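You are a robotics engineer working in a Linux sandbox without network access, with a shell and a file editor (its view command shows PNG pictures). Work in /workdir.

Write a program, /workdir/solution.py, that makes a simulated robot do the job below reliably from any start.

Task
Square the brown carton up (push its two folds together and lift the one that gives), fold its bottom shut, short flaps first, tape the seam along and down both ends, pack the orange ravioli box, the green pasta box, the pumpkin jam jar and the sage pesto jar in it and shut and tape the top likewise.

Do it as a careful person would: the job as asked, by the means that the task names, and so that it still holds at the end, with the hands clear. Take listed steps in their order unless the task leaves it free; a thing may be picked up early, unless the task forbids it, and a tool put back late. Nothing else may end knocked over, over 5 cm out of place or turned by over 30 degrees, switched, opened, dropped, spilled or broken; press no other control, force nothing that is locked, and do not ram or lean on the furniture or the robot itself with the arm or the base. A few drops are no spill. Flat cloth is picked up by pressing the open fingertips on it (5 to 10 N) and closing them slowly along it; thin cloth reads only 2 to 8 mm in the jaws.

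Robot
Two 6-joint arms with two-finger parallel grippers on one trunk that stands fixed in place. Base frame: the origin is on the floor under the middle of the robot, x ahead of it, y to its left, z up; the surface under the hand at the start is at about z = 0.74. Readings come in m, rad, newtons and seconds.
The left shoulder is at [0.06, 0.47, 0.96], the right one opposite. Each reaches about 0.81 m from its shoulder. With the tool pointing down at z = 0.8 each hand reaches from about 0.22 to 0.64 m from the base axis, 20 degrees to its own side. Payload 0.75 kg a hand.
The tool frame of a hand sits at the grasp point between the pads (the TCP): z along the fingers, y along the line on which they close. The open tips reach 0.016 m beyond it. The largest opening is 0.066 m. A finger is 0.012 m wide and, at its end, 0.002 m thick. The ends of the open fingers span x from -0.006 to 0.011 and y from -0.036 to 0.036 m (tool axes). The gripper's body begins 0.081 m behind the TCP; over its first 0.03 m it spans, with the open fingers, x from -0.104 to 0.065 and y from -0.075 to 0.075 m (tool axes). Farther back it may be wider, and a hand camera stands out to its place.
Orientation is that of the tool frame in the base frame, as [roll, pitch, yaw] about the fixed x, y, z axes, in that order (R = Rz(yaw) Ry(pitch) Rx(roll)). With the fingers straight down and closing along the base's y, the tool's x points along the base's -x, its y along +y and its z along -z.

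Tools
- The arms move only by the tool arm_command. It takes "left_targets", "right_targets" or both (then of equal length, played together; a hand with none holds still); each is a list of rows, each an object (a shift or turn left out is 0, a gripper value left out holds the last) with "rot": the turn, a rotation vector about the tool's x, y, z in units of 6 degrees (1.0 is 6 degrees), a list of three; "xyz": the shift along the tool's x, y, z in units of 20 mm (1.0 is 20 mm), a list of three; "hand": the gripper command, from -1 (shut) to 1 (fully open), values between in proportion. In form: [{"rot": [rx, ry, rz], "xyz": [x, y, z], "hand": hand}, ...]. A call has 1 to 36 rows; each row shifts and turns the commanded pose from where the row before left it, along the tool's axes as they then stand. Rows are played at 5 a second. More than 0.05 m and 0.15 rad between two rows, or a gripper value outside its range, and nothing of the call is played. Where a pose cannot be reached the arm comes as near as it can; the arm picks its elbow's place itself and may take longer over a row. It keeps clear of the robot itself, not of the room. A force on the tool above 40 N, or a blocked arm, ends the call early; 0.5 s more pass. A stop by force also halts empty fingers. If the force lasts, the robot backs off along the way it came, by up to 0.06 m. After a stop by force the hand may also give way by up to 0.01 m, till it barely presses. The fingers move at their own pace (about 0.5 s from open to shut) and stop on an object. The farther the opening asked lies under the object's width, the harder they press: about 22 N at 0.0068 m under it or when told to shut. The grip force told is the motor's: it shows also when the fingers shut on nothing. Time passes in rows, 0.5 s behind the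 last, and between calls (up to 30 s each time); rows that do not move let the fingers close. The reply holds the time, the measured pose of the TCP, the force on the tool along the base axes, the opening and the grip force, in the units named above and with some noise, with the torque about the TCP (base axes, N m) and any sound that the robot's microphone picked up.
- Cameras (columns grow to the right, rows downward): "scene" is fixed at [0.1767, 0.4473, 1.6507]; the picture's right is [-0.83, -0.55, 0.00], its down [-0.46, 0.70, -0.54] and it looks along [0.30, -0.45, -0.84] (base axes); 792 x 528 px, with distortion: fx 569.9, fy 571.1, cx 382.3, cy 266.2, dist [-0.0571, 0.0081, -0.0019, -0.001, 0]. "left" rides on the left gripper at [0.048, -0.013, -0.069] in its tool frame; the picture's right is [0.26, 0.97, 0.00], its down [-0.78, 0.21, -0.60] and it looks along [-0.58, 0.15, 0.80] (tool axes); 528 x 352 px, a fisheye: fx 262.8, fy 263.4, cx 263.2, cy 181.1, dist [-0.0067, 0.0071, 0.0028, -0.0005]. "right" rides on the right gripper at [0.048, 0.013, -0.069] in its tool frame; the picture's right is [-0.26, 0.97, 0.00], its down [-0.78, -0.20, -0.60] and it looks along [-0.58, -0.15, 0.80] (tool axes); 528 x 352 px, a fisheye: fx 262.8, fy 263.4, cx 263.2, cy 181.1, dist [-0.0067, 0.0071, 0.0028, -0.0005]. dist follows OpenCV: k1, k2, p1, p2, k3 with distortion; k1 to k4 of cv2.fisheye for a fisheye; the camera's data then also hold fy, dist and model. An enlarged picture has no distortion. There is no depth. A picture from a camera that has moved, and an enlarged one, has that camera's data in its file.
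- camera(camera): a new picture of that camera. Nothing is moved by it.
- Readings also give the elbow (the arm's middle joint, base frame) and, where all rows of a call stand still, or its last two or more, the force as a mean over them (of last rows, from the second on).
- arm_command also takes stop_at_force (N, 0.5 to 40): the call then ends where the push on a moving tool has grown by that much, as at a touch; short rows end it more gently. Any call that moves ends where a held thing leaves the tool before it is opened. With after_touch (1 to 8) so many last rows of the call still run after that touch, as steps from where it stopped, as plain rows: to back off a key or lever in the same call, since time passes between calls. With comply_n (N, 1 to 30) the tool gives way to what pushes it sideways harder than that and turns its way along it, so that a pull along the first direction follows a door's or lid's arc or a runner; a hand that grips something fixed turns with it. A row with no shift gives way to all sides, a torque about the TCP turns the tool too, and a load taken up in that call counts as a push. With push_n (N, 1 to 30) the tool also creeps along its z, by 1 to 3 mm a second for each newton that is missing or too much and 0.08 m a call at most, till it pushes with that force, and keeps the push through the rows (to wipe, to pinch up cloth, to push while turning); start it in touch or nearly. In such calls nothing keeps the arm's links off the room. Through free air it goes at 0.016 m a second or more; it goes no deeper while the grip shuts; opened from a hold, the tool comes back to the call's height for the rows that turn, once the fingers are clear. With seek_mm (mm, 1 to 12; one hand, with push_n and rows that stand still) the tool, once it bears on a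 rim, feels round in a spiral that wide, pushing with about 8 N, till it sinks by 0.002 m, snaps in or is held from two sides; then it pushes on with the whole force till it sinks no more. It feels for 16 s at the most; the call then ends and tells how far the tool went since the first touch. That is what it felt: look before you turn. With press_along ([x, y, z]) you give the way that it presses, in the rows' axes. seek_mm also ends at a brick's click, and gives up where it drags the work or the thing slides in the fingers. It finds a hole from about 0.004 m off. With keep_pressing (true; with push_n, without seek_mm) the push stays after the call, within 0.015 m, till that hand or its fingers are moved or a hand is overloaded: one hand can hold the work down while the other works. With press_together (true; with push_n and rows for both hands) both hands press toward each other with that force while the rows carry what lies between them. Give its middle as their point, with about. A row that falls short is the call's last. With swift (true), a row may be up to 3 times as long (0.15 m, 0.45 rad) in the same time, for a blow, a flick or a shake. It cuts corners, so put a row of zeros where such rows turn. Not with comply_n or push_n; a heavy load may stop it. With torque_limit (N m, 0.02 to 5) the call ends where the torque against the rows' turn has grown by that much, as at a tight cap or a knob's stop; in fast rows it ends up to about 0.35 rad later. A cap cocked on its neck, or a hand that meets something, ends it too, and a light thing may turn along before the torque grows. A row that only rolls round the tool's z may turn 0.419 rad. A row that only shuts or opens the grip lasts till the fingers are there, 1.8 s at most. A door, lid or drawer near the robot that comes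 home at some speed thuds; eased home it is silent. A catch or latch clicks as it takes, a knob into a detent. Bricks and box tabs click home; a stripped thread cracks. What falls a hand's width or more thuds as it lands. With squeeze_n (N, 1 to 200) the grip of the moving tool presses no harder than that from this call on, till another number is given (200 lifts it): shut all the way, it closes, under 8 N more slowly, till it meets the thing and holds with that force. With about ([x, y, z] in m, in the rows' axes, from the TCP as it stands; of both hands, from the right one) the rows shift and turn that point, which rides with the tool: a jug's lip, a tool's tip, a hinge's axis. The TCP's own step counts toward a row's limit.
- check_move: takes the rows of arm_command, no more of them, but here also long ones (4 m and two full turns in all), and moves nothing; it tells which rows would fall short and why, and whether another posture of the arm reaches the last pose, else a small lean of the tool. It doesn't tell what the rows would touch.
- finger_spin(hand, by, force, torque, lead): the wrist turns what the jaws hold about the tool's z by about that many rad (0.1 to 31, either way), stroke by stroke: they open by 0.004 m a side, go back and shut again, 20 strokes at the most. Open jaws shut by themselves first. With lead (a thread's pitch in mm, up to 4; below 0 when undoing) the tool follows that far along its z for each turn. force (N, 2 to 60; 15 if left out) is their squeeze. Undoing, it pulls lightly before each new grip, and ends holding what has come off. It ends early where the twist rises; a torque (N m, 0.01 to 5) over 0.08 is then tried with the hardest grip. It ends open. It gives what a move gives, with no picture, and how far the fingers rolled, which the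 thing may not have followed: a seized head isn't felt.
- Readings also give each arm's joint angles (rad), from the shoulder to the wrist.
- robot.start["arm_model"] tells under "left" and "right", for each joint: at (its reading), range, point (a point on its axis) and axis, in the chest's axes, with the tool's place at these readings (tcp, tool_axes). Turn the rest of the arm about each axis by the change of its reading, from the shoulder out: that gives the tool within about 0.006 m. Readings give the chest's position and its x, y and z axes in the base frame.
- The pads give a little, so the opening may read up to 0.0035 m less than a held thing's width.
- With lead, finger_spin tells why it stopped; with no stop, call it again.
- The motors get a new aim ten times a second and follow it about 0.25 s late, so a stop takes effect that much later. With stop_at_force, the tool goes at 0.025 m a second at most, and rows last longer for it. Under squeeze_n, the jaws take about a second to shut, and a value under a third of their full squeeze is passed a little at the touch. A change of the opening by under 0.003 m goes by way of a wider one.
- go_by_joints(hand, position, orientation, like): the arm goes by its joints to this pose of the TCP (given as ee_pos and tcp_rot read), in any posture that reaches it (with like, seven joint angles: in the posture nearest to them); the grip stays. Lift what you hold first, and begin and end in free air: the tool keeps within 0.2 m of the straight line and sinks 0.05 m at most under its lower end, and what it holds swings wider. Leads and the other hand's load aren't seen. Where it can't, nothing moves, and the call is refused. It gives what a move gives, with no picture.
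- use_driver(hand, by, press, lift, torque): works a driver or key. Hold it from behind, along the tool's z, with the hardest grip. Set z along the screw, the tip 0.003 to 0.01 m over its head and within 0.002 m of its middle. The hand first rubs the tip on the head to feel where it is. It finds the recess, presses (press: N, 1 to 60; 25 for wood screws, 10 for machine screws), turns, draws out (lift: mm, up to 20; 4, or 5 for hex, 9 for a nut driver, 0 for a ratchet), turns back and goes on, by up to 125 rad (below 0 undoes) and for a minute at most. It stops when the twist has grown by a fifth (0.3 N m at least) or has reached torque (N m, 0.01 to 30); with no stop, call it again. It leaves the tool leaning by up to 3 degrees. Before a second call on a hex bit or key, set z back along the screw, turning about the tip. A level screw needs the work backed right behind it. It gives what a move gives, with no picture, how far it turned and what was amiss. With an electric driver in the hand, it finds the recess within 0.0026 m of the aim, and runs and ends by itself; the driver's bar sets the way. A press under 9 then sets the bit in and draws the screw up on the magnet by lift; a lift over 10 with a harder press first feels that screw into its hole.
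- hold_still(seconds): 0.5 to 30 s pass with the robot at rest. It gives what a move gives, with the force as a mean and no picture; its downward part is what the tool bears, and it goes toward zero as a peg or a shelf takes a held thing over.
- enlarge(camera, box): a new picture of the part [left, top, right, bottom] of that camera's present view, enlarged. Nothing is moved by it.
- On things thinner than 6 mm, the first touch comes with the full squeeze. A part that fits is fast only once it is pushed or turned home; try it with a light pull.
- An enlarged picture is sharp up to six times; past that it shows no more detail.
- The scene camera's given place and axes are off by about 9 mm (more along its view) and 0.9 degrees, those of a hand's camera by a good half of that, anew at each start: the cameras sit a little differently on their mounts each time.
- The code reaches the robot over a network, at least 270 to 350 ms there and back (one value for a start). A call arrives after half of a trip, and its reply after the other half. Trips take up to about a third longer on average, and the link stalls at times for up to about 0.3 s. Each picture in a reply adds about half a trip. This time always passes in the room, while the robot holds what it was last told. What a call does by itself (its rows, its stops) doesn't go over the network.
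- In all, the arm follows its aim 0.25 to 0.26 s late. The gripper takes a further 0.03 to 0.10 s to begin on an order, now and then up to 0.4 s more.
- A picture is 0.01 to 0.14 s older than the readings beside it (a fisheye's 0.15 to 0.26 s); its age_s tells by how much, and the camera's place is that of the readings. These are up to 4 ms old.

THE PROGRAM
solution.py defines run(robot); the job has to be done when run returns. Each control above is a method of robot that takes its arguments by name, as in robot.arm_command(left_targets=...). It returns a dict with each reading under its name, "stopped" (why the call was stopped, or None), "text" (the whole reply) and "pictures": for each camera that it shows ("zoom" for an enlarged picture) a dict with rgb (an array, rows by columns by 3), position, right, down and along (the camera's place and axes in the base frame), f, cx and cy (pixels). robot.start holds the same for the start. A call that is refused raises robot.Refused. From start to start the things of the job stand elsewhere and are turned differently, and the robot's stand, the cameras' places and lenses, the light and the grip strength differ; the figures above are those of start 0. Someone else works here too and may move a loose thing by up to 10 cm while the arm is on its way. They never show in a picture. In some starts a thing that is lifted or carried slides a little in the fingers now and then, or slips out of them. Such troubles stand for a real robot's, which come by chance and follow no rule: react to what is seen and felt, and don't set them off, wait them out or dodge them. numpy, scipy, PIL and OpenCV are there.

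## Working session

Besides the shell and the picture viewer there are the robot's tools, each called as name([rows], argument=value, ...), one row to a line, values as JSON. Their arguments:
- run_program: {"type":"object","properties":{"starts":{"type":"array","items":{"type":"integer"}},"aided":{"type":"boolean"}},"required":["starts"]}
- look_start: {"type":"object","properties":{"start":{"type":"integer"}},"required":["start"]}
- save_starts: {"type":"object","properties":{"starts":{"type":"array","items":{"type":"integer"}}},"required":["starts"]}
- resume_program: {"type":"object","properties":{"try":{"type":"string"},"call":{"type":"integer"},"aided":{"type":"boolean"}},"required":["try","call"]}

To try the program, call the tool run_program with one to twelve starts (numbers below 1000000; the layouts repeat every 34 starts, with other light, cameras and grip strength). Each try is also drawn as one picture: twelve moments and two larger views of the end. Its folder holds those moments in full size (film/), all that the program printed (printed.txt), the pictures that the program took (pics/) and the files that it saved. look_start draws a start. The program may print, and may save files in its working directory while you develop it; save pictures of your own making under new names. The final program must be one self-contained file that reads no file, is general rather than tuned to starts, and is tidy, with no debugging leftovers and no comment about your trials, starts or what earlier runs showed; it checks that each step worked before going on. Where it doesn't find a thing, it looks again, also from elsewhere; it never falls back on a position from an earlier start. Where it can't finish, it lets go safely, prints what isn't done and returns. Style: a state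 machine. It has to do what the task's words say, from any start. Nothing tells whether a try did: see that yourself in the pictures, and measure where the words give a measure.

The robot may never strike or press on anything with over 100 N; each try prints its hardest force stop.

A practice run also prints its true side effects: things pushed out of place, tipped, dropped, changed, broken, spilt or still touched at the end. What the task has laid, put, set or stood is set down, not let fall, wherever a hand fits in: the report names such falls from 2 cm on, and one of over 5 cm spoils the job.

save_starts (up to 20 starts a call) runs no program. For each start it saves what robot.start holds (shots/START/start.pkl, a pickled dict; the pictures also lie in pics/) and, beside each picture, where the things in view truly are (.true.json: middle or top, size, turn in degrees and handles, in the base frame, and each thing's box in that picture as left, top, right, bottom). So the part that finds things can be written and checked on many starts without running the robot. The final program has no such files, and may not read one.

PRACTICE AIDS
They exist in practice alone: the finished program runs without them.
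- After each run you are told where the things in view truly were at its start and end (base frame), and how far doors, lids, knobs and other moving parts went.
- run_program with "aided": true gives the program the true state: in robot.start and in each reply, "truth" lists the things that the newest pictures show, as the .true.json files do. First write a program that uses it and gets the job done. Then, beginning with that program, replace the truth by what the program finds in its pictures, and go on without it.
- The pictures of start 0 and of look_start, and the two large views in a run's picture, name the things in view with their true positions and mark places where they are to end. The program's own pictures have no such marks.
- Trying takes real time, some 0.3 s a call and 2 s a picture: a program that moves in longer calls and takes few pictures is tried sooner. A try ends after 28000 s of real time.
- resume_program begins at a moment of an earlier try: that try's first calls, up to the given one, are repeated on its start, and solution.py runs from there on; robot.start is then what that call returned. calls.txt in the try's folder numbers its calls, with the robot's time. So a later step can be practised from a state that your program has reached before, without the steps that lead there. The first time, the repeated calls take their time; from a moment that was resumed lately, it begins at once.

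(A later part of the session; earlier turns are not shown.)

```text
truly, parts that move: brown carton back top flap turns from 90 (shut) to 0 (open) degrees: 0 at the start, -1.1 to 0.2 on the way, -1.1 at the end; brown carton back wall turns from 90 (shut) to 0 (open) degrees: 178 at the start, 46 to 178 on the way, 157.6 at the end; brown carton front top flap turns from 90 (shut) to 0 (open) degrees: 0 at the start, 0 to 1.5 on the way, 0.4 at the end; brown carton left top flap turns from 90 (shut) to 0 (open) degrees: 0 at the start, 0 to 0 on the way, 0 at the end; brown carton left wall turns from 90 (shut) to 0 (open) degrees: 2 at the start, 2 to 134 on the way, 22.4 at the end; brown carton back bottom flap turns from 90 (shut) to 0 (open) degrees: 0 at the start, -6.5 to 0 on the way, -1.7 at the end; brown carton front bottom flap turns from 90 (shut) to 0 (open) degrees: 0 at the start, -7.9 to 0.1 on the way, -6.9 at the end; brown carton left bottom flap turns from 90 (shut) to 0 (open) degrees: 0 at the start, 0 to 3 on the way, 3 at the end

start 14: the program ran to its end; ended at 175 s after 49 calls; force stops 1, the hardest at 51 N; side effects: none; picture: runs/056_start14/film.png
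truly, at the start (base frame, m): brown carton middle [0.369, -0.03, 0.742], turned -72.0 degrees; orange ravioli box middle [0.518, 0.282, 0.768], turned -83.0 degrees; brown carton inside top [0.327, -0.044, 0.818], turned -72.0 degrees; green pasta box middle [0.424, 0.271, 0.768], turned -83.0 degrees; pumpkin jam jar middle [0.314, 0.306, 0.772], turned -83.0 degrees; sage pesto jar middle [0.325, 0.211, 0.772], turned -83.0 degrees; gift board middle [0.414, 0.27, 0.744], turned -83.0 degrees; brown carton left wall middle [0.358, 0.004, 0.748], turned to 2.0 degrees (shut 90.0, open 0.0); brown carton left bottom flap middle [0.278, -0.023, 0.748], turned to 0.0 degrees (shut 90.0, open 0.0); brown carton front bottom flap middle [0.285, -0.058, 0.742], turned to 0.0 degrees (shut 90.0, open 0.0); brown carton left top flap middle [0.439, 0.031, 0.748], turned to 0.0 degrees (shut 90.0, open 0.0); brown carton front top flap middle [0.454, -0.002, 0.742], turned to 0.0 degrees (shut 90.0, open 0.0); brown carton back wall middle [0.417, -0.172, 0.751], turned to 178.0 degrees (shut 90.0, open 0.0); brown carton back bottom flap middle [0.332, -0.2, 0.751], turned to 0.0 degrees (shut 90.0, open 0.0); brown carton back top flap middle [0.501, -0.144, 0.751], turned to 0.0 degrees (shut 90.0, open 0.0); brown carton right bottom flap middle [0.347, -0.232, 0.744], turned to -0.0 degrees (shut 90.0, open 0.0)
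truly, at the end (base frame, m): brown carton middle [0.379, -0.016, 0.845], turned -80.0 degrees; orange ravioli box middle [0.518, 0.282, 0.768], turned -83.0 degrees; green pasta box middle [0.424, 0.271, 0.768], turned -83.0 degrees; pumpkin jam jar middle [0.314, 0.306, 0.772], turned -83.0 degrees; sage pesto jar middle [0.325, 0.211, 0.772], turned -83.0 degrees; brown carton left bottom flap middle [0.302, -0.066, 0.95], turned to 0.0 degrees (shut 90.0, open 0.0); brown carton left wall middle [0.386, -0.051, 0.95], turned to 68.2 degrees (shut 90.0, open 0.0); brown carton back bottom flap middle [0.319, -0.182, 0.847], turned to 0.0 degrees (shut 90.0, open 0.0); brown carton left top flap middle [0.469, -0.036, 0.95], turned to 0.0 degrees (shut 90.0, open 0.0); brown carton front bottom flap middle [0.292, -0.031, 0.845], turned to 0.0 degrees (shut 90.0, open 0.0); brown carton back wall middle [0.406, -0.167, 0.847], turned to 111.8 degrees (shut 90.0, open 0.0); brown carton front top flap middle [0.467, 0.0, 0.845], turned to 0.0 degrees (shut 90.0, open 0.0); brown carton back top flap middle [0.494, -0.151, 0.847], turned to 0.0 degrees (shut 90.0, open 0.0); brown carton right bottom flap middle [0.316, -0.146, 0.742], turned to -0.0 degrees (shut 90.0, open 0.0); brown carton right wall middle [0.4, -0.131, 0.742], turned to 68.2 degrees (shut 90.0, open 0.0)
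truly, parts that move: brown carton left wall turns from 90 (shut) to 0 (open) degrees: 2 at the start, 2 to 132.9 on the way, 68.2 at the end; brown carton left bottom flap turns from 90 (shut) to 0 (open) degrees: 0 at the start, 0 to 0 on the way, 0 at the end; brown carton front bottom flap turns from 90 (shut) to 0 (open) degrees: 0 at the start, 0 to 0 on the way, 0 at the end; brown carton left top flap turns from 90 (shut) to 0 (open) degrees: 0 at the start, 0 to 0 on the way, 0 at the end; brown carton front top flap turns from 90 (shut) to 0 (open) degrees: 0 at the start, 0 to 0 on the way, 0 at the end; brown carton back wall turns from 90 (shut) to 0 (open) degrees: 178 at the start, 47.1 to 178 on the way, 111.8 at the end; brown carton back bottom flap turns from 90 (shut) to 0 (open) degrees: 0 at the start, 0 to 0 on the way, 0 at the end; brown carton back top flap turns from 90 (shut) to 0 (open) degrees: 0 at the start, 0 to 0 on the way, 0 at the end

start 19: the program ran to its end; ended at 328 s after 142 calls; force stops 2, the hardest at 47 N; side effects: pc carton right bottom is still touched; pc carton left bottom is still touched; pc carton front bottom is still touched; picture: runs/056_start19/film.png
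truly, at the start (base frame, m): orange ravioli box middle [0.523, 0.003, 0.768], turned -165.0 degrees; brown carton inside top [0.402, -0.194, 0.818], turned -115.0 degrees; green pasta box middle [0.499, 0.095, 0.768], turned -165.0 degrees; pumpkin jam jar middle [0.518, 0.209, 0.772], turned -165.0 degrees; sage pesto jar middle [0.425, 0.184, 0.772], turned -165.0 degrees; gift board middle [0.496, 0.105, 0.744], turned -165.0 degrees; brown carton left bottom flap middle [0.38, -0.146, 0.748], turned to 0.0 degrees (shut 90.0, open 0.0); brown carton front bottom flap middle [0.362, -0.176, 0.742], turned to 0.0 degrees (shut 90.0, open 0.0); brown carton left wall middle [0.457, -0.181, 0.748], turned to 2.0 degrees (shut 90.0, open 0.0); brown carton back bottom flap middle [0.299, -0.312, 0.751], turned to 0.0 degrees (shut 90.0, open 0.0); brown carton right bottom flap middle [0.287, -0.345, 0.744], turned to -0.0 degrees (shut 90.0, open 0.0); brown carton back wall middle [0.379, -0.349, 0.751], turned to 178.0 degrees (shut 90.0, open 0.0); brown carton left top flap middle [0.534, -0.217, 0.748], turned to 0.0 degrees (shut 90.0, open 0.0); brown carton right wall middle [0.364, -0.381, 0.744], turned to 2.0 degrees (shut 90.0, open 0.0); brown carton front top flap middle [0.523, -0.251, 0.742], turned to 0.0 degrees (shut 90.0, open 0.0); brown carton back top flap middle [0.46, -0.387, 0.751], turned to 0.0 degrees (shut 90.0, open 0.0)
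truly, at the end (base frame, m): brown carton middle [0.43, -0.129, 0.994], turned 88.0 degrees; orange ravioli box middle [0.523, 0.003, 0.768], turned -165.0 degrees; brown carton inside top [0.364, -0.178, 0.96], turned 88.0 degrees; green pasta box middle [0.499, 0.095, 0.768], turned -165.0 degrees; pumpkin jam jar middle [0.518, 0.209, 0.772], turned -165.0 degrees; sage pesto jar middle [0.425, 0.184, 0.772], turned -165.0 degrees; brown carton back bottom flap middle [0.33, -0.072, 0.862], turned to 0.7 degrees (shut 90.0, open 0.0); brown carton right bottom flap middle [0.344, -0.027, 0.844], turned to 0.5 degrees (shut 90.0, open 0.0); brown carton front bottom flap middle [0.345, -0.106, 1.008], turned to -0.6 degrees (shut 90.0, open 0.0); brown carton right wall middle [0.425, -0.048, 0.831], turned to 21.3 degrees (shut 90.0, open 0.0); brown carton back wall middle [0.415, -0.096, 0.847], turned to 158.7 degrees (shut 90.0, open 0.0); brown carton left bottom flap middle [0.339, -0.153, 1.025], turned to 1.8 degrees (shut 90.0, open 0.0); brown carton left wall middle [0.42, -0.176, 1.011], turned to 21.3 degrees (shut 90.0, open 0.0); brown carton right top flap middle [0.506, -0.069, 0.818], turned to -1.2 degrees (shut 90.0, open 0.0); brown carton back top flap middle [0.5, -0.118, 0.834], turned to 1.6 degrees (shut 90.0, open 0.0); brown carton front top flap middle [0.515, -0.152, 0.981], turned to 0.4 degrees (shut 90.0, open 0.0)
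truly, parts that move: brown carton left bottom flap turns from 90 (shut) to 0 (open) degrees: 0 at the start, 0 to 1.8 on the way, 1.8 at the end; brown carton front bottom flap turns from 90 (shut) to 0 (open) degrees: 0 at the start, -0.6 to 1.4 on the way, -0.6 at the end; brown carton left wall turns from 90 (shut) to 0 (open) degrees: 2 at the start, 2 to 135 on the way, 21.3 at the end; brown carton back bottom flap turns from 90 (shut) to 0 (open) degrees: 0 at the start, -6.3 to 5.8 on the way, 0.7 at the end; brown carton right bottom flap turns from 90 (shut) to 0 (open) degrees: -0 at the start, -0 to 0.9 on the way, 0.5 at the end; brown carton back wall turns from 90 (shut) to 0 (open) degrees: 178 at the start, 45 to 178 on the way, 158.7 at the end; brown carton left top flap turns from 90 (shut) to 0 (open) degrees: 0 at the start, 0 to 0.1 on the way, 0 at the end; brown carton right wall turns from 90 (shut) to 0 (open) degrees: 2 at the start, 2 to 135 on the way, 21.3 at the end

start 5: the program ran to its end; ended at 148 s after 88 calls; force stops 3, the hardest at 50 N; side effects: pc carton left top is still touched; pc carton right top is still touched; pc carton back top is still touched; picture: runs/056_start5/film.png
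truly, at the start (base frame, m): brown carton middle [0.338, -0.119, 0.742], turned -107.0 degrees; orange ravioli box middle [0.347, 0.359, 0.768], turned 3.0 degrees; brown carton inside top [0.295, -0.106, 0.818], turned -107.0 degrees; green pasta box middle [0.352, 0.264, 0.768], turned 3.0 degrees; pumpkin jam jar middle [0.311, 0.157, 0.772], turned 3.0 degrees; sage pesto jar middle [0.407, 0.162, 0.772], turned 3.0 degrees; gift board middle [0.353, 0.254, 0.744], turned 3.0 degrees; brown carton left bottom flap middle [0.267, -0.06, 0.748], turned to 0.0 degrees (shut 90.0, open 0.0); brown carton left wall middle [0.348, -0.085, 0.748], turned to 2.0 degrees (shut 90.0, open 0.0); brown carton front bottom flap middle [0.253, -0.093, 0.742], turned to 0.0 degrees (shut 90.0, open 0.0); brown carton left top flap middle [0.429, -0.11, 0.748], turned to 0.0 degrees (shut 90.0, open 0.0); brown carton front top flap middle [0.423, -0.145, 0.742], turned to 0.0 degrees (shut 90.0, open 0.0); brown carton back bottom flap middle [0.209, -0.236, 0.751], turned to 0.0 degrees (shut 90.0, open 0.0); brown carton back wall middle [0.294, -0.262, 0.751], turned to 178.0 degrees (shut 90.0, open 0.0); brown carton back top flap middle [0.379, -0.288, 0.751], turned to 0.0 degrees (shut 90.0, open 0.0)
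truly, at the end (base frame, m): brown carton middle [0.43, -0.136, 0.866], turned -109.0 degrees; orange ravioli box middle [0.347, 0.359, 0.768], turned 3.0 degrees; brown carton inside top [0.358, -0.11, 0.822], turned -109.0 degrees; green pasta box middle [0.352, 0.264, 0.768], turned 3.0 degrees; pumpkin jam jar middle [0.311, 0.157, 0.772], turned 3.0 degrees; sage pesto jar middle [0.407, 0.162, 0.772], turned 3.0 degrees; brown carton right top flap middle [0.317, -0.25, 0.95], turned to -14.8 degrees (shut 90.0, open 0.0); brown carton left top flap middle [0.39, -0.037, 0.95], turned to 12.9 degrees (shut 90.0, open 0.0); brown carton right wall middle [0.317, -0.24, 0.866], turned to 70.9 degrees (shut 90.0, open 0.0); brown carton front top flap middle [0.432, -0.136, 0.955], turned to -1.9 degrees (shut 90.0, open 0.0); brown carton left wall middle [0.39, -0.029, 0.866], turned to 70.9 degrees (shut 90.0, open 0.0); brown carton back top flap middle [0.275, -0.133, 0.955], turned to -2.8 degrees (shut 90.0, open 0.0); brown carton back wall middle [0.277, -0.133, 0.866], turned to 109.1 degrees (shut 90.0, open 0.0); brown carton right bottom flap middle [0.317, -0.24, 0.782], turned to 0.6 degrees (shut 90.0, open 0.0); brown carton back bottom flap middle [0.278, -0.134, 0.778], turned to 2.3 degrees (shut 90.0, open 0.0); brown carton left bottom flap middle [0.39, -0.028, 0.782], turned to -1.0 degrees (shut 90.0, open 0.0)
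truly, parts that move: brown carton left bottom flap turns from 90 (shut) to 0 (open) degrees: 0 at the start, -1.2 to 0 on the way, -1 at the end; brown carton left wall turns from 90 (shut) to 0 (open) degrees: 2 at the start, 2 to 132 on the way, 70.9 at the end; brown carton front bottom flap turns from 90 (shut) to 0 (open) degrees: 0 at the start, -0.1 to 0.5 on the way, 0.5 at the end; brown carton left top flap turns from 90 (shut) to 0 (open) degrees: 0 at the start, 0 to 13.1 on the way, 12.9 at the end; brown carton front top flap turns from 90 (shut) to 0 (open) degrees: 0 at the start, -7.1 to 0.3 on the way, -1.9 at the end; brown carton back bottom flap turns from 90 (shut) to 0 (open) degrees: 0 at the start, 0 to 2.9 on the way, 2.3 at the end; brown carton back wall turns from 90 (shut) to 0 (open) degrees: 178 at the start, 48 to 178 on the way, 109.1 at the end; brown carton back top flap turns from 90 (shut) to 0 (open) degrees: 0 at the start, -2.9 to 1 on the way, -2.8 at the end

start 27: the program ran to its end; ended at 296 s after 124 calls; force stops 1, the hardest at 46 N; side effects: pc carton right is still touched; pc carton back bottom is still touched; picture: runs/056_start27/film.png
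truly, at the start (base frame, m): brown carton middle [0.404, -0.111, 0.742], turned -95.0 degrees; orange ravioli box middle [0.455, 0.133, 0.768], turned 97.0 degrees; brown carton inside top [0.36, -0.107, 0.818], turned -95.0 degrees; green pasta box middle [0.55, 0.144, 0.768], turned 97.0 degrees; pumpkin jam jar middle [0.66, 0.11, 0.772], turned 97.0 degrees; sage pesto jar middle [0.648, 0.205, 0.772], turned 97.0 degrees; brown carton left bottom flap middle [0.323, -0.068, 0.748], turned to 0.0 degrees (shut 90.0, open 0.0); brown carton front bottom flap middle [0.316, -0.103, 0.742], turned to 0.0 degrees (shut 90.0, open 0.0); gift board middle [0.56, 0.146, 0.744], turned 97.0 degrees; brown carton left wall middle [0.407, -0.076, 0.748], turned to 2.0 degrees (shut 90.0, open 0.0); brown carton back bottom flap middle [0.302, -0.252, 0.751], turned to 0.0 degrees (shut 90.0, open 0.0); brown carton back wall middle [0.39, -0.261, 0.751], turned to 178.0 degrees (shut 90.0, open 0.0); brown carton right bottom flap middle [0.302, -0.288, 0.744], turned to -0.0 degrees (shut 90.0, open 0.0); brown carton left top flap middle [0.492, -0.084, 0.748], turned to 0.0 degrees (shut 90.0, open 0.0); brown carton front top flap middle [0.493, -0.119, 0.742], turned to 0.0 degrees (shut 90.0, open 0.0); brown carton right wall middle [0.387, -0.296, 0.744], turned to 2.0 degrees (shut 90.0, open 0.0)
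truly, at the end (base frame, m): brown carton middle [0.425, -0.092, 0.877], turned 137.0 degrees; orange ravioli box middle [0.457, 0.137, 0.768], turned 96.0 degrees; brown carton inside top [0.365, -0.156, 0.891], turned 137.0 degrees; green pasta box middle [0.55, 0.144, 0.768], turned 97.0 degrees; pumpkin jam jar middle [0.66, 0.11, 0.772], turned 97.0 degrees; sage pesto jar middle [0.648, 0.205, 0.772], turned 97.0 degrees; brown carton right bottom flap middle [0.256, -0.007, 0.947], turned to -0.5 degrees (shut 90.0, open 0.0); brown carton back bottom flap middle [0.266, -0.056, 0.94], turned to 1.2 degrees (shut 90.0, open 0.0); brown carton right wall middle [0.277, 0.015, 0.868], turned to 19.9 degrees (shut 90.0, open 0.0); brown carton back wall middle [0.288, -0.032, 0.857], turned to 160.1 degrees (shut 90.0, open 0.0); brown carton front bottom flap middle [0.403, -0.116, 0.96], turned to -0.5 degrees (shut 90.0, open 0.0); brown carton right top flap middle [0.299, 0.038, 0.789], turned to -0.8 degrees (shut 90.0, open 0.0); brown carton left bottom flap middle [0.414, -0.162, 0.946], turned to 0.9 degrees (shut 90.0, open 0.0); brown carton back top flap middle [0.311, -0.007, 0.775], turned to 2.2 degrees (shut 90.0, open 0.0); brown carton left wall middle [0.436, -0.139, 0.867], turned to 19.9 degrees (shut 90.0, open 0.0); brown carton front top flap middle [0.448, -0.068, 0.795], turned to 0.4 degrees (shut 90.0, open 0.0)
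truly, parts that move: brown carton left bottom flap turns from 90 (shut) to 0 (open) degrees: 0 at the start, 0 to 0.9 on the way, 0.9 at the end; brown carton front bottom flap turns from 90 (shut) to 0 (open) degrees: 0 at the start, -0.5 to 0.2 on the way, -0.5 at the end; brown carton left wall turns from 90 (shut) to 0 (open) degrees: 2 at the start, 2 to 130.6 on the way, 19.9 at the end; brown carton back bottom flap turns from 90 (shut) to 0 (open) degrees: 0 at the start, -8.1 to 1.2 on the way, 1.2 at the end; brown carton back wall turns from 90 (shut) to 0 (open) degrees: 178 at the start, 49.4 to 178 on the way, 160.1 at the end; brown carton right bottom flap turns from 90 (shut) to 0 (open) degrees: -0 at the start, -0.5 to -0 on the way, -0.5 at the end; brown carton left top flap turns from 90 (shut) to 0 (open) degrees: 0 at the start, 0 to 0 on the way, 0 at the end; brown carton front top flap turns from 90 (shut) to 0 (open) degrees: 0 at the start, 0 to 1.3 on the way, 0.4 at the end

start 0: the program ran to its end; ended at 319 s after 137 calls; force stops 2, the hardest at 47 N; side effects: pc carton back bottom is still touched; pc carton front bottom is still touched; picture: runs/056_start0/film.png
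truly, at the start (base frame, m): brown carton middle [0.499, -0.138, 0.742], turned -97.0 degrees; orange ravioli box middle [0.463, 0.136, 0.768], turned 169.0 degrees; brown carton inside top [0.455, -0.132, 0.818], turned -97.0 degrees; green pasta box middle [0.481, 0.229, 0.768], turned 169.0 degrees; pumpkin jam jar middle [0.548, 0.323, 0.772], turned 169.0 degrees; sage pesto jar middle [0.454, 0.342, 0.772], turned 169.0 degrees; gift board middle [0.483, 0.239, 0.744], turned 169.0 degrees; brown carton left bottom flap middle [0.419, -0.092, 0.748], turned to 0.0 degrees (shut 90.0, open 0.0); brown carton front bottom flap middle [0.411, -0.127, 0.742], turned to 0.0 degrees (shut 90.0, open 0.0); brown carton back bottom flap middle [0.392, -0.275, 0.751], turned to 0.0 degrees (shut 90.0, open 0.0); brown carton left wall middle [0.503, -0.103, 0.748], turned to 2.0 degrees (shut 90.0, open 0.0); brown carton back wall middle [0.481, -0.286, 0.751], turned to 178.0 degrees (shut 90.0, open 0.0); brown carton left top flap middle [0.588, -0.113, 0.748], turned to 0.0 degrees (shut 90.0, open 0.0); brown carton front top flap middle [0.587, -0.148, 0.742], turned to 0.0 degrees (shut 90.0, open 0.0); brown carton back top flap middle [0.569, -0.297, 0.751], turned to 0.0 degrees (shut 90.0, open 0.0)
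truly, at the end (base frame, m): brown carton middle [0.478, -0.118, 0.874], turned 134.0 degrees; orange ravioli box middle [0.463, 0.136, 0.768], turned 169.0 degrees; brown carton inside top [0.421, -0.175, 0.912], turned 134.0 degrees; green pasta box middle [0.481, 0.229, 0.768], turned 169.0 degrees; pumpkin jam jar middle [0.548, 0.323, 0.772], turned 169.0 degrees; sage pesto jar middle [0.454, 0.342, 0.772], turned 169.0 degrees; brown carton back bottom flap middle [0.322, -0.103, 0.955], turned to 1.2 degrees (shut 90.0, open 0.0); brown carton right bottom flap middle [0.321, -0.034, 0.955], turned to 0.8 degrees (shut 90.0, open 0.0); brown carton back wall middle [0.327, -0.098, 0.866], turned to 143.1 degrees (shut 90.0, open 0.0); brown carton right wall middle [0.326, -0.027, 0.871], turned to 36.9 degrees (shut 90.0, open 0.0); brown carton back top flap middle [0.334, -0.091, 0.778], turned to 1.5 degrees (shut 90.0, open 0.0); brown carton front bottom flap middle [0.472, -0.125, 0.963], turned to 0.9 degrees (shut 90.0, open 0.0); brown carton right top flap middle [0.332, -0.021, 0.786], turned to -1.2 degrees (shut 90.0, open 0.0); brown carton left bottom flap middle [0.474, -0.194, 0.954], turned to 1.1 degrees (shut 90.0, open 0.0); brown carton left wall middle [0.479, -0.189, 0.87], turned to 36.9 degrees (shut 90.0, open 0.0); brown carton front top flap middle [0.483, -0.113, 0.786], turned to 0.5 degrees (shut 90.0, open 0.0)
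truly, parts that move: brown carton left bottom flap turns from 90 (shut) to 0 (open) degrees: 0 at the start, 0 to 1.1 on the way, 1.1 at the end; brown carton front bottom flap turns from 90 (shut) to 0 (open) degrees: 0 at the start, 0 to 0.9 on the way, 0.9 at the end; brown carton back bottom flap turns from 90 (shut) to 0 (open) degrees: 0 at the start, -7.8 to 1.2 on the way, 1.2 at the end; brown carton left wall turns from 90 (shut) to 0 (open) degrees: 2 at the start, 2 to 135 on the way, 36.9 at the end; brown carton back wall turns from 90 (shut) to 0 (open) degrees: 178 at the start, 45 to 178 on the way, 143.1 at the end; brown carton left top flap turns from 90 (shut) to 0 (open) degrees: 0 at the start, 0 to 0 on the way, 0 at the end; brown carton front top flap turns from 90 (shut) to 0 (open) degrees: 0 at the start, 0 to 2.1 on the way, 0.5 at the end; brown carton back top flap turns from 90 (shut) to 0 (open) degrees: 0 at the start, 0 to 1.5 on the way, 1.5 at the end

start 24: the program ran to its end; ended at 350 s after 161 calls; force stops 1, the hardest at 60 N; side effects: none; picture: runs/056_start24/film.png
truly, at the start (base frame, m): brown carton middle [0.453, -0.134, 0.742], turned -60.0 degrees; orange ravioli box middle [0.436, 0.112, 0.768], turned 100.0 degrees; brown carton inside top [0.414, -0.156, 0.818], turned -60.0 degrees; green pasta box middle [0.529, 0.128, 0.768], turned 100.0 degrees; pumpkin jam jar middle [0.641, 0.099, 0.772], turned 100.0 degrees; sage pesto jar middle [0.624, 0.194, 0.772], turned 100.0 degrees; gift board middle [0.539, 0.13, 0.744], turned 100.0 degrees; brown carton left bottom flap middle [0.362, -0.146, 0.748], turned to 0.0 degrees (shut 90.0, open 0.0); brown carton front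 bottom flap middle [0.376, -0.178, 0.742], turned to 0.0 degrees (shut 90.0, open 0.0); brown carton left wall middle [0.436, -0.104, 0.748], turned to 2.0 degrees (shut 90.0, open 0.0); brown carton left top flap middle [0.509, -0.062, 0.748], turned to 0.0 degrees (shut 90.0, open 0.0); brown carton front top flap middle [0.53, -0.09, 0.742], turned to 0.0 degrees (shut 90.0, open 0.0); brown carton back bottom flap middle [0.45, -0.308, 0.751], turned to 0.0 degrees (shut 90.0, open 0.0); brown carton back wall middle [0.527, -0.264, 0.751], turned to 178.0 degrees (shut 90.0, open 0.0); brown carton right bottom flap middle [0.471, -0.337, 0.744], turned to -0.0 degrees (shut 90.0, open 0.0); brown carton right wall middle [0.545, -0.295, 0.744], turned to 2.0 degrees (shut 90.0, open 0.0)
truly, at the end (base frame, m): brown carton middle [0.349, -0.245, 0.866], turned -5.0 degrees; orange ravioli box middle [0.436, 0.112, 0.768], turned 100.0 degrees; brown carton inside top [0.356, -0.169, 0.911], turned -5.0 degrees; green pasta box middle [0.529, 0.128, 0.768], turned 100.0 degrees; pumpkin jam jar middle [0.641, 0.099, 0.772], turned 100.0 degrees; sage pesto jar middle [0.624, 0.194, 0.772], turned 100.0 degrees; brown carton front bottom flap middle [0.349, -0.245, 0.955], turned to 0.1 degrees (shut 90.0, open 0.0); brown carton left bottom flap middle [0.277, -0.168, 0.951], turned to 0.0 degrees (shut 90.0, open 0.0); brown carton back bottom flap middle [0.428, -0.114, 0.955], turned to -0.3 degrees (shut 90.0, open 0.0); brown carton left wall middle [0.277, -0.168, 0.866], turned to 63.6 degrees (shut 90.0, open 0.0); brown carton back wall middle [0.428, -0.114, 0.866], turned to 116.4 degrees (shut 90.0, open 0.0); brown carton right bottom flap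 middle [0.5, -0.191, 0.951], turned to -0.0 degrees (shut 90.0, open 0.0); brown carton left top flap middle [0.277, -0.168, 0.782], turned to 0.0 degrees (shut 90.0, open 0.0); brown carton right wall middle [0.5, -0.191, 0.866], turned to 63.6 degrees (shut 90.0, open 0.0); brown carton back top flap middle [0.428, -0.114, 0.778], turned to 0.1 degrees (shut 90.0, open 0.0); brown carton front top flap middle [0.349, -0.245, 0.778], turned to 0.5 degrees (shut 90.0, open 0.0)
truly, parts that move: brown carton left bottom flap turns from 90 (shut) to 0 (open) degrees: 0 at the start, 0 to 0 on the way, 0 at the end; brown carton front bottom flap turns from 90 (shut) to 0 (open) degrees: 0 at the start, 0 to 0.1 on the way, 0.1 at the end; brown carton left wall turns from 90 (shut) to 0 (open) degrees: 2 at the start, 2 to 133 on the way, 63.6 at the end; brown carton left top flap turns from 90 (shut) to 0 (open) degrees: 0 at the start, 0 to 0 on the way, 0 at the end; brown carton front top flap turns from 90 (shut) to 0 (open) degrees: 0 at the start, 0 to 1.3 on the way, 0.5 at the end; brown carton back bottom flap turns from 90 (shut) to 0 (open) degrees: 0 at the start, -6.7 to 0 on the way, -0.3 at the end; brown carton back wall turns from 90 (shut) to 0 (open) degrees: 178 at the start, 47 to 178 on the way, 116.4 at the end; brown carton right bottom flap turns from 90 (shut) to 0 (open) degrees: -0 at the start, -0 to -0 on the way, -0 at the end

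start 1: the program ran to its end; ended at 303 s after 121 calls; force stops 2, the hardest at 52 N; side effects: pc carton right is still touched; pc carton right bottom is still touched; pc carton back bottom is still touched; picture: runs/056_start1/film.png
truly, at the start (base frame, m): brown carton middle [0.34, -0.163, 0.742], turned -75.0 degrees; orange ravioli box middle [0.569, 0.083, 0.768], turned -94.0 degrees; brown carton inside top [0.297, -0.175, 0.818], turned -75.0 degrees; green pasta box middle [0.474, 0.089, 0.768], turned -94.0 degrees; pumpkin jam jar middle [0.373, 0.145, 0.772], turned -94.0 degrees; sage pesto jar middle [0.366, 0.049, 0.772], turned -94.0 degrees; brown carton back wall middle [0.38, -0.307, 0.751], turned to 178.0 degrees (shut 90.0, open 0.0); brown carton left wall middle [0.331, -0.129, 0.748], turned to 2.0 degrees (shut 90.0, open 0.0); brown carton front bottom flap middle [0.255, -0.186, 0.742], turned to 0.0 degrees (shut 90.0, open 0.0); brown carton front top flap middle [0.426, -0.139, 0.742], turned to 0.0 degrees (shut 90.0, open 0.0); brown carton back bottom flap middle [0.294, -0.331, 0.751], turned to 0.0 degrees (shut 90.0, open 0.0); brown carton back top flap middle [0.466, -0.284, 0.751], turned to 0.0 degrees (shut 90.0, open 0.0); brown carton left bottom flap middle [0.249, -0.151, 0.748], turned to 0.0 degrees (shut 90.0, open 0.0); brown carton left top flap middle [0.413, -0.106, 0.748], turned to 0.0 degrees (shut 90.0, open 0.0); gift board middle [0.464, 0.09, 0.744], turned -94.0 degrees; carton leaflet middle [0.676, -0.268, 0.873], turned -105.0 degrees
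truly, at the end (base frame, m): brown carton middle [0.406, -0.138, 0.957], turned 129.0 degrees; orange ravioli box middle [0.579, 0.097, 0.768], turned -103.0 degrees; brown carton inside top [0.343, -0.199, 0.943], turned 129.0 degrees; green pasta box middle [0.486, 0.118, 0.768], turned -103.0 degrees; pumpkin jam jar middle [0.394, 0.187, 0.772], turned -102.0 degrees; sage pesto jar middle [0.373, 0.093, 0.772], turned -102.0 degrees; brown carton back wall middle [0.319, -0.047, 0.876], turned to 176.4 degrees (shut 90.0, open 0.0); brown carton right wall middle [0.303, -0.017, 0.863], turned to 3.6 degrees (shut 90.0, open 0.0); brown carton back bottom flap middle [0.252, -0.059, 0.933], turned to -4.0 degrees (shut 90.0, open 0.0); brown carton right bottom flap middle [0.24, -0.027, 0.919], turned to -0.3 degrees (shut 90.0, open 0.0); brown carton back top flap middle [0.385, -0.035, 0.818], turned to 2.1 degrees (shut 90.0, open 0.0); brown carton right top flap middle [0.366, -0.006, 0.808], turned to -1.6 degrees (shut 90.0, open 0.0); brown carton front bottom flap middle [0.341, -0.148, 1.016], turned to -1.4 degrees (shut 90.0, open 0.0); brown carton left bottom flap middle [0.359, -0.178, 1.026], turned to 1.1 degrees (shut 90.0, open 0.0); brown carton left wall middle [0.422, -0.168, 0.97], turned to 3.6 degrees (shut 90.0, open 0.0); brown carton front top flap middle [0.472, -0.127, 0.899], turned to -1.1 degrees (shut 90.0, open 0.0)
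truly, parts that move: brown carton back wall turns from 90 (shut) to 0 (open) degrees: 178 at the start, 45 to 178 on the way, 176.4 at the end; brown carton left wall turns from 90 (shut) to 0 (open) degrees: 2 at the start, 2 to 135 on the way, 3.6 at the end; brown carton front bottom flap turns from 90 (shut) to 0 (open) degrees: 0 at the start, -1.4 to 0.8 on the way, -1.4 at the end; brown carton front top flap turns from 90 (shut) to 0 (open) degrees: 0 at the start, -1.1 to 1.7 on the way, -1.1 at the end; brown carton back bottom flap turns from 90 (shut) to 0 (open) degrees: 0 at the start, -13 to 0 on the way, -4 at the end; brown carton back top flap turns from 90 (shut) to 0 (open) degrees: 0 at the start, 0 to 2.1 on the way, 2.1 at the end; brown carton left bottom flap turns from 90 (shut) to 0 (open) degrees: 0 at the start, 0 to 1.1 on the way, 1.1 at the end; brown carton left top flap turns from 90 (shut) to 0 (open) degrees: 0 at the start, 0 to 0 on the way, 0 at the end
```

```bash
cd /workdir && ls && wc -l src/*.py dev/*.py && cat mk && cat o
```

```text
__pycache__
dev
mk
o
pics
runs
shots
solution.py
src
start0
tmp
   468 src/a_base.py
    13 src/b_look.py
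   169 src/c_moves.py
   628 src/d_job.py
    89 dev/aid.py
    15 dev/e1.py
     7 dev/e10.py
    34 dev/e11.py
     8 dev/e12.py
    15 dev/e13.py
    24 dev/e14.py
     4 dev/e15.py
    19 dev/e16.py
    13 dev/e17.py
     9 dev/e18.py
     8 dev/e19.py
    15 dev/e2.py
    10 dev/e20.py
    17 dev/e21.py
    15 dev/e3.py
    11 dev/e4.py
    15 dev/e5.py
    10 dev/e6.py
    20 dev/e7.py
    40 dev/e8.py
    22 dev/e9.py
     5 dev/ed.py
    27 dev/erect.py
    52 dev/fake.py
    24 dev/fake_eyes.py
    53 dev/flap.py
    23 dev/gun.py
    10 dev/gunlog.py
    25 dev/gunpose.py
    23 dev/lay.py
     6 dev/lib.py
   196 dev/lib0.py
    11 dev/log.py
    11 dev/mont.py
    14 dev/ortho.py
    15 dev/pics.py
    15 dev/rake.py
    31 dev/reachflip.py
    21 dev/reachflip2.py
    13 dev/reachgun.py
    13 dev/reachtape.py
    17 dev/relay.py
    11 dev/spot.py
    49 dev/truth_eyes.py
    22 dev/x1.py
    14 dev/x2.py
    44 dev/x3.py
  2443 total
#!/usr/bin/env python3
# mk [-r RUN STATE[:k]] [-s STOP] [-j JUMP] [-w watch,states] [-t] extra files...
import sys,glob,pickle,py_compile,os,base64
os.chdir('/workdir'); a=sys.argv[1:]; head=''; eyes='src/b_eyes.py'
while a and a[0].startswith('-'):
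    o=a.pop(0)
    if o=='-r':
        run=sorted(glob.glob(f'runs/{a.pop(0)}*'))[-1]; name,_,k=a.pop(0).partition(':')
        n,st,m=[s for s in pickle.load(open(run+'/log.pkl','rb'))['snap'] if s[1]==name][int(k or 0)]
        head+=f'RESUME={base64.b64encode(m)!r}\n'; print('resume',run,'call',n); open('tmp/resume','w').write(f'{run} {n}')
    if o=='-s': head+=f'STOP={a.pop(0)!r}\n'
    if o=='-j': head+=f'JUMP={a.pop(0)!r}\n'
    if o=='-w': head+=f'WATCH={a.pop(0).split(",")!r}\n'
    if o=='-t': eyes='dev/truth_eyes.py'
open('solution.py','w').write(''.join(open(f).read() for f in['src/a_base.py','src/b_look.py',eyes,'src/c_moves.py','src/d_job.py','dev/aid.py']+a)+head)
py_compile.compile('solution.py',doraise=True)
#!/bin/bash
# o RUN [from-pattern] [lines] [width]
for d in runs/$1*; do echo "--- $d"; tr -s ' ' < $d/out.txt | sed 's/\[ /[/g; s/\. / /g; s/\.\]/]/g; s/ e \[.*//; s/the force on the tool passed its limit at//; s/(the readings.*//; s/stopped in //' | awk -v p="${2:-.}" '$0~p{f=1} f' | grep -v "survey done\|draw_near done\|goal .0 0 0\|^ ! [0-9]* ..heard: rip.. $" | cut -c1-${4:-130} | head -${3:-30}; done
```

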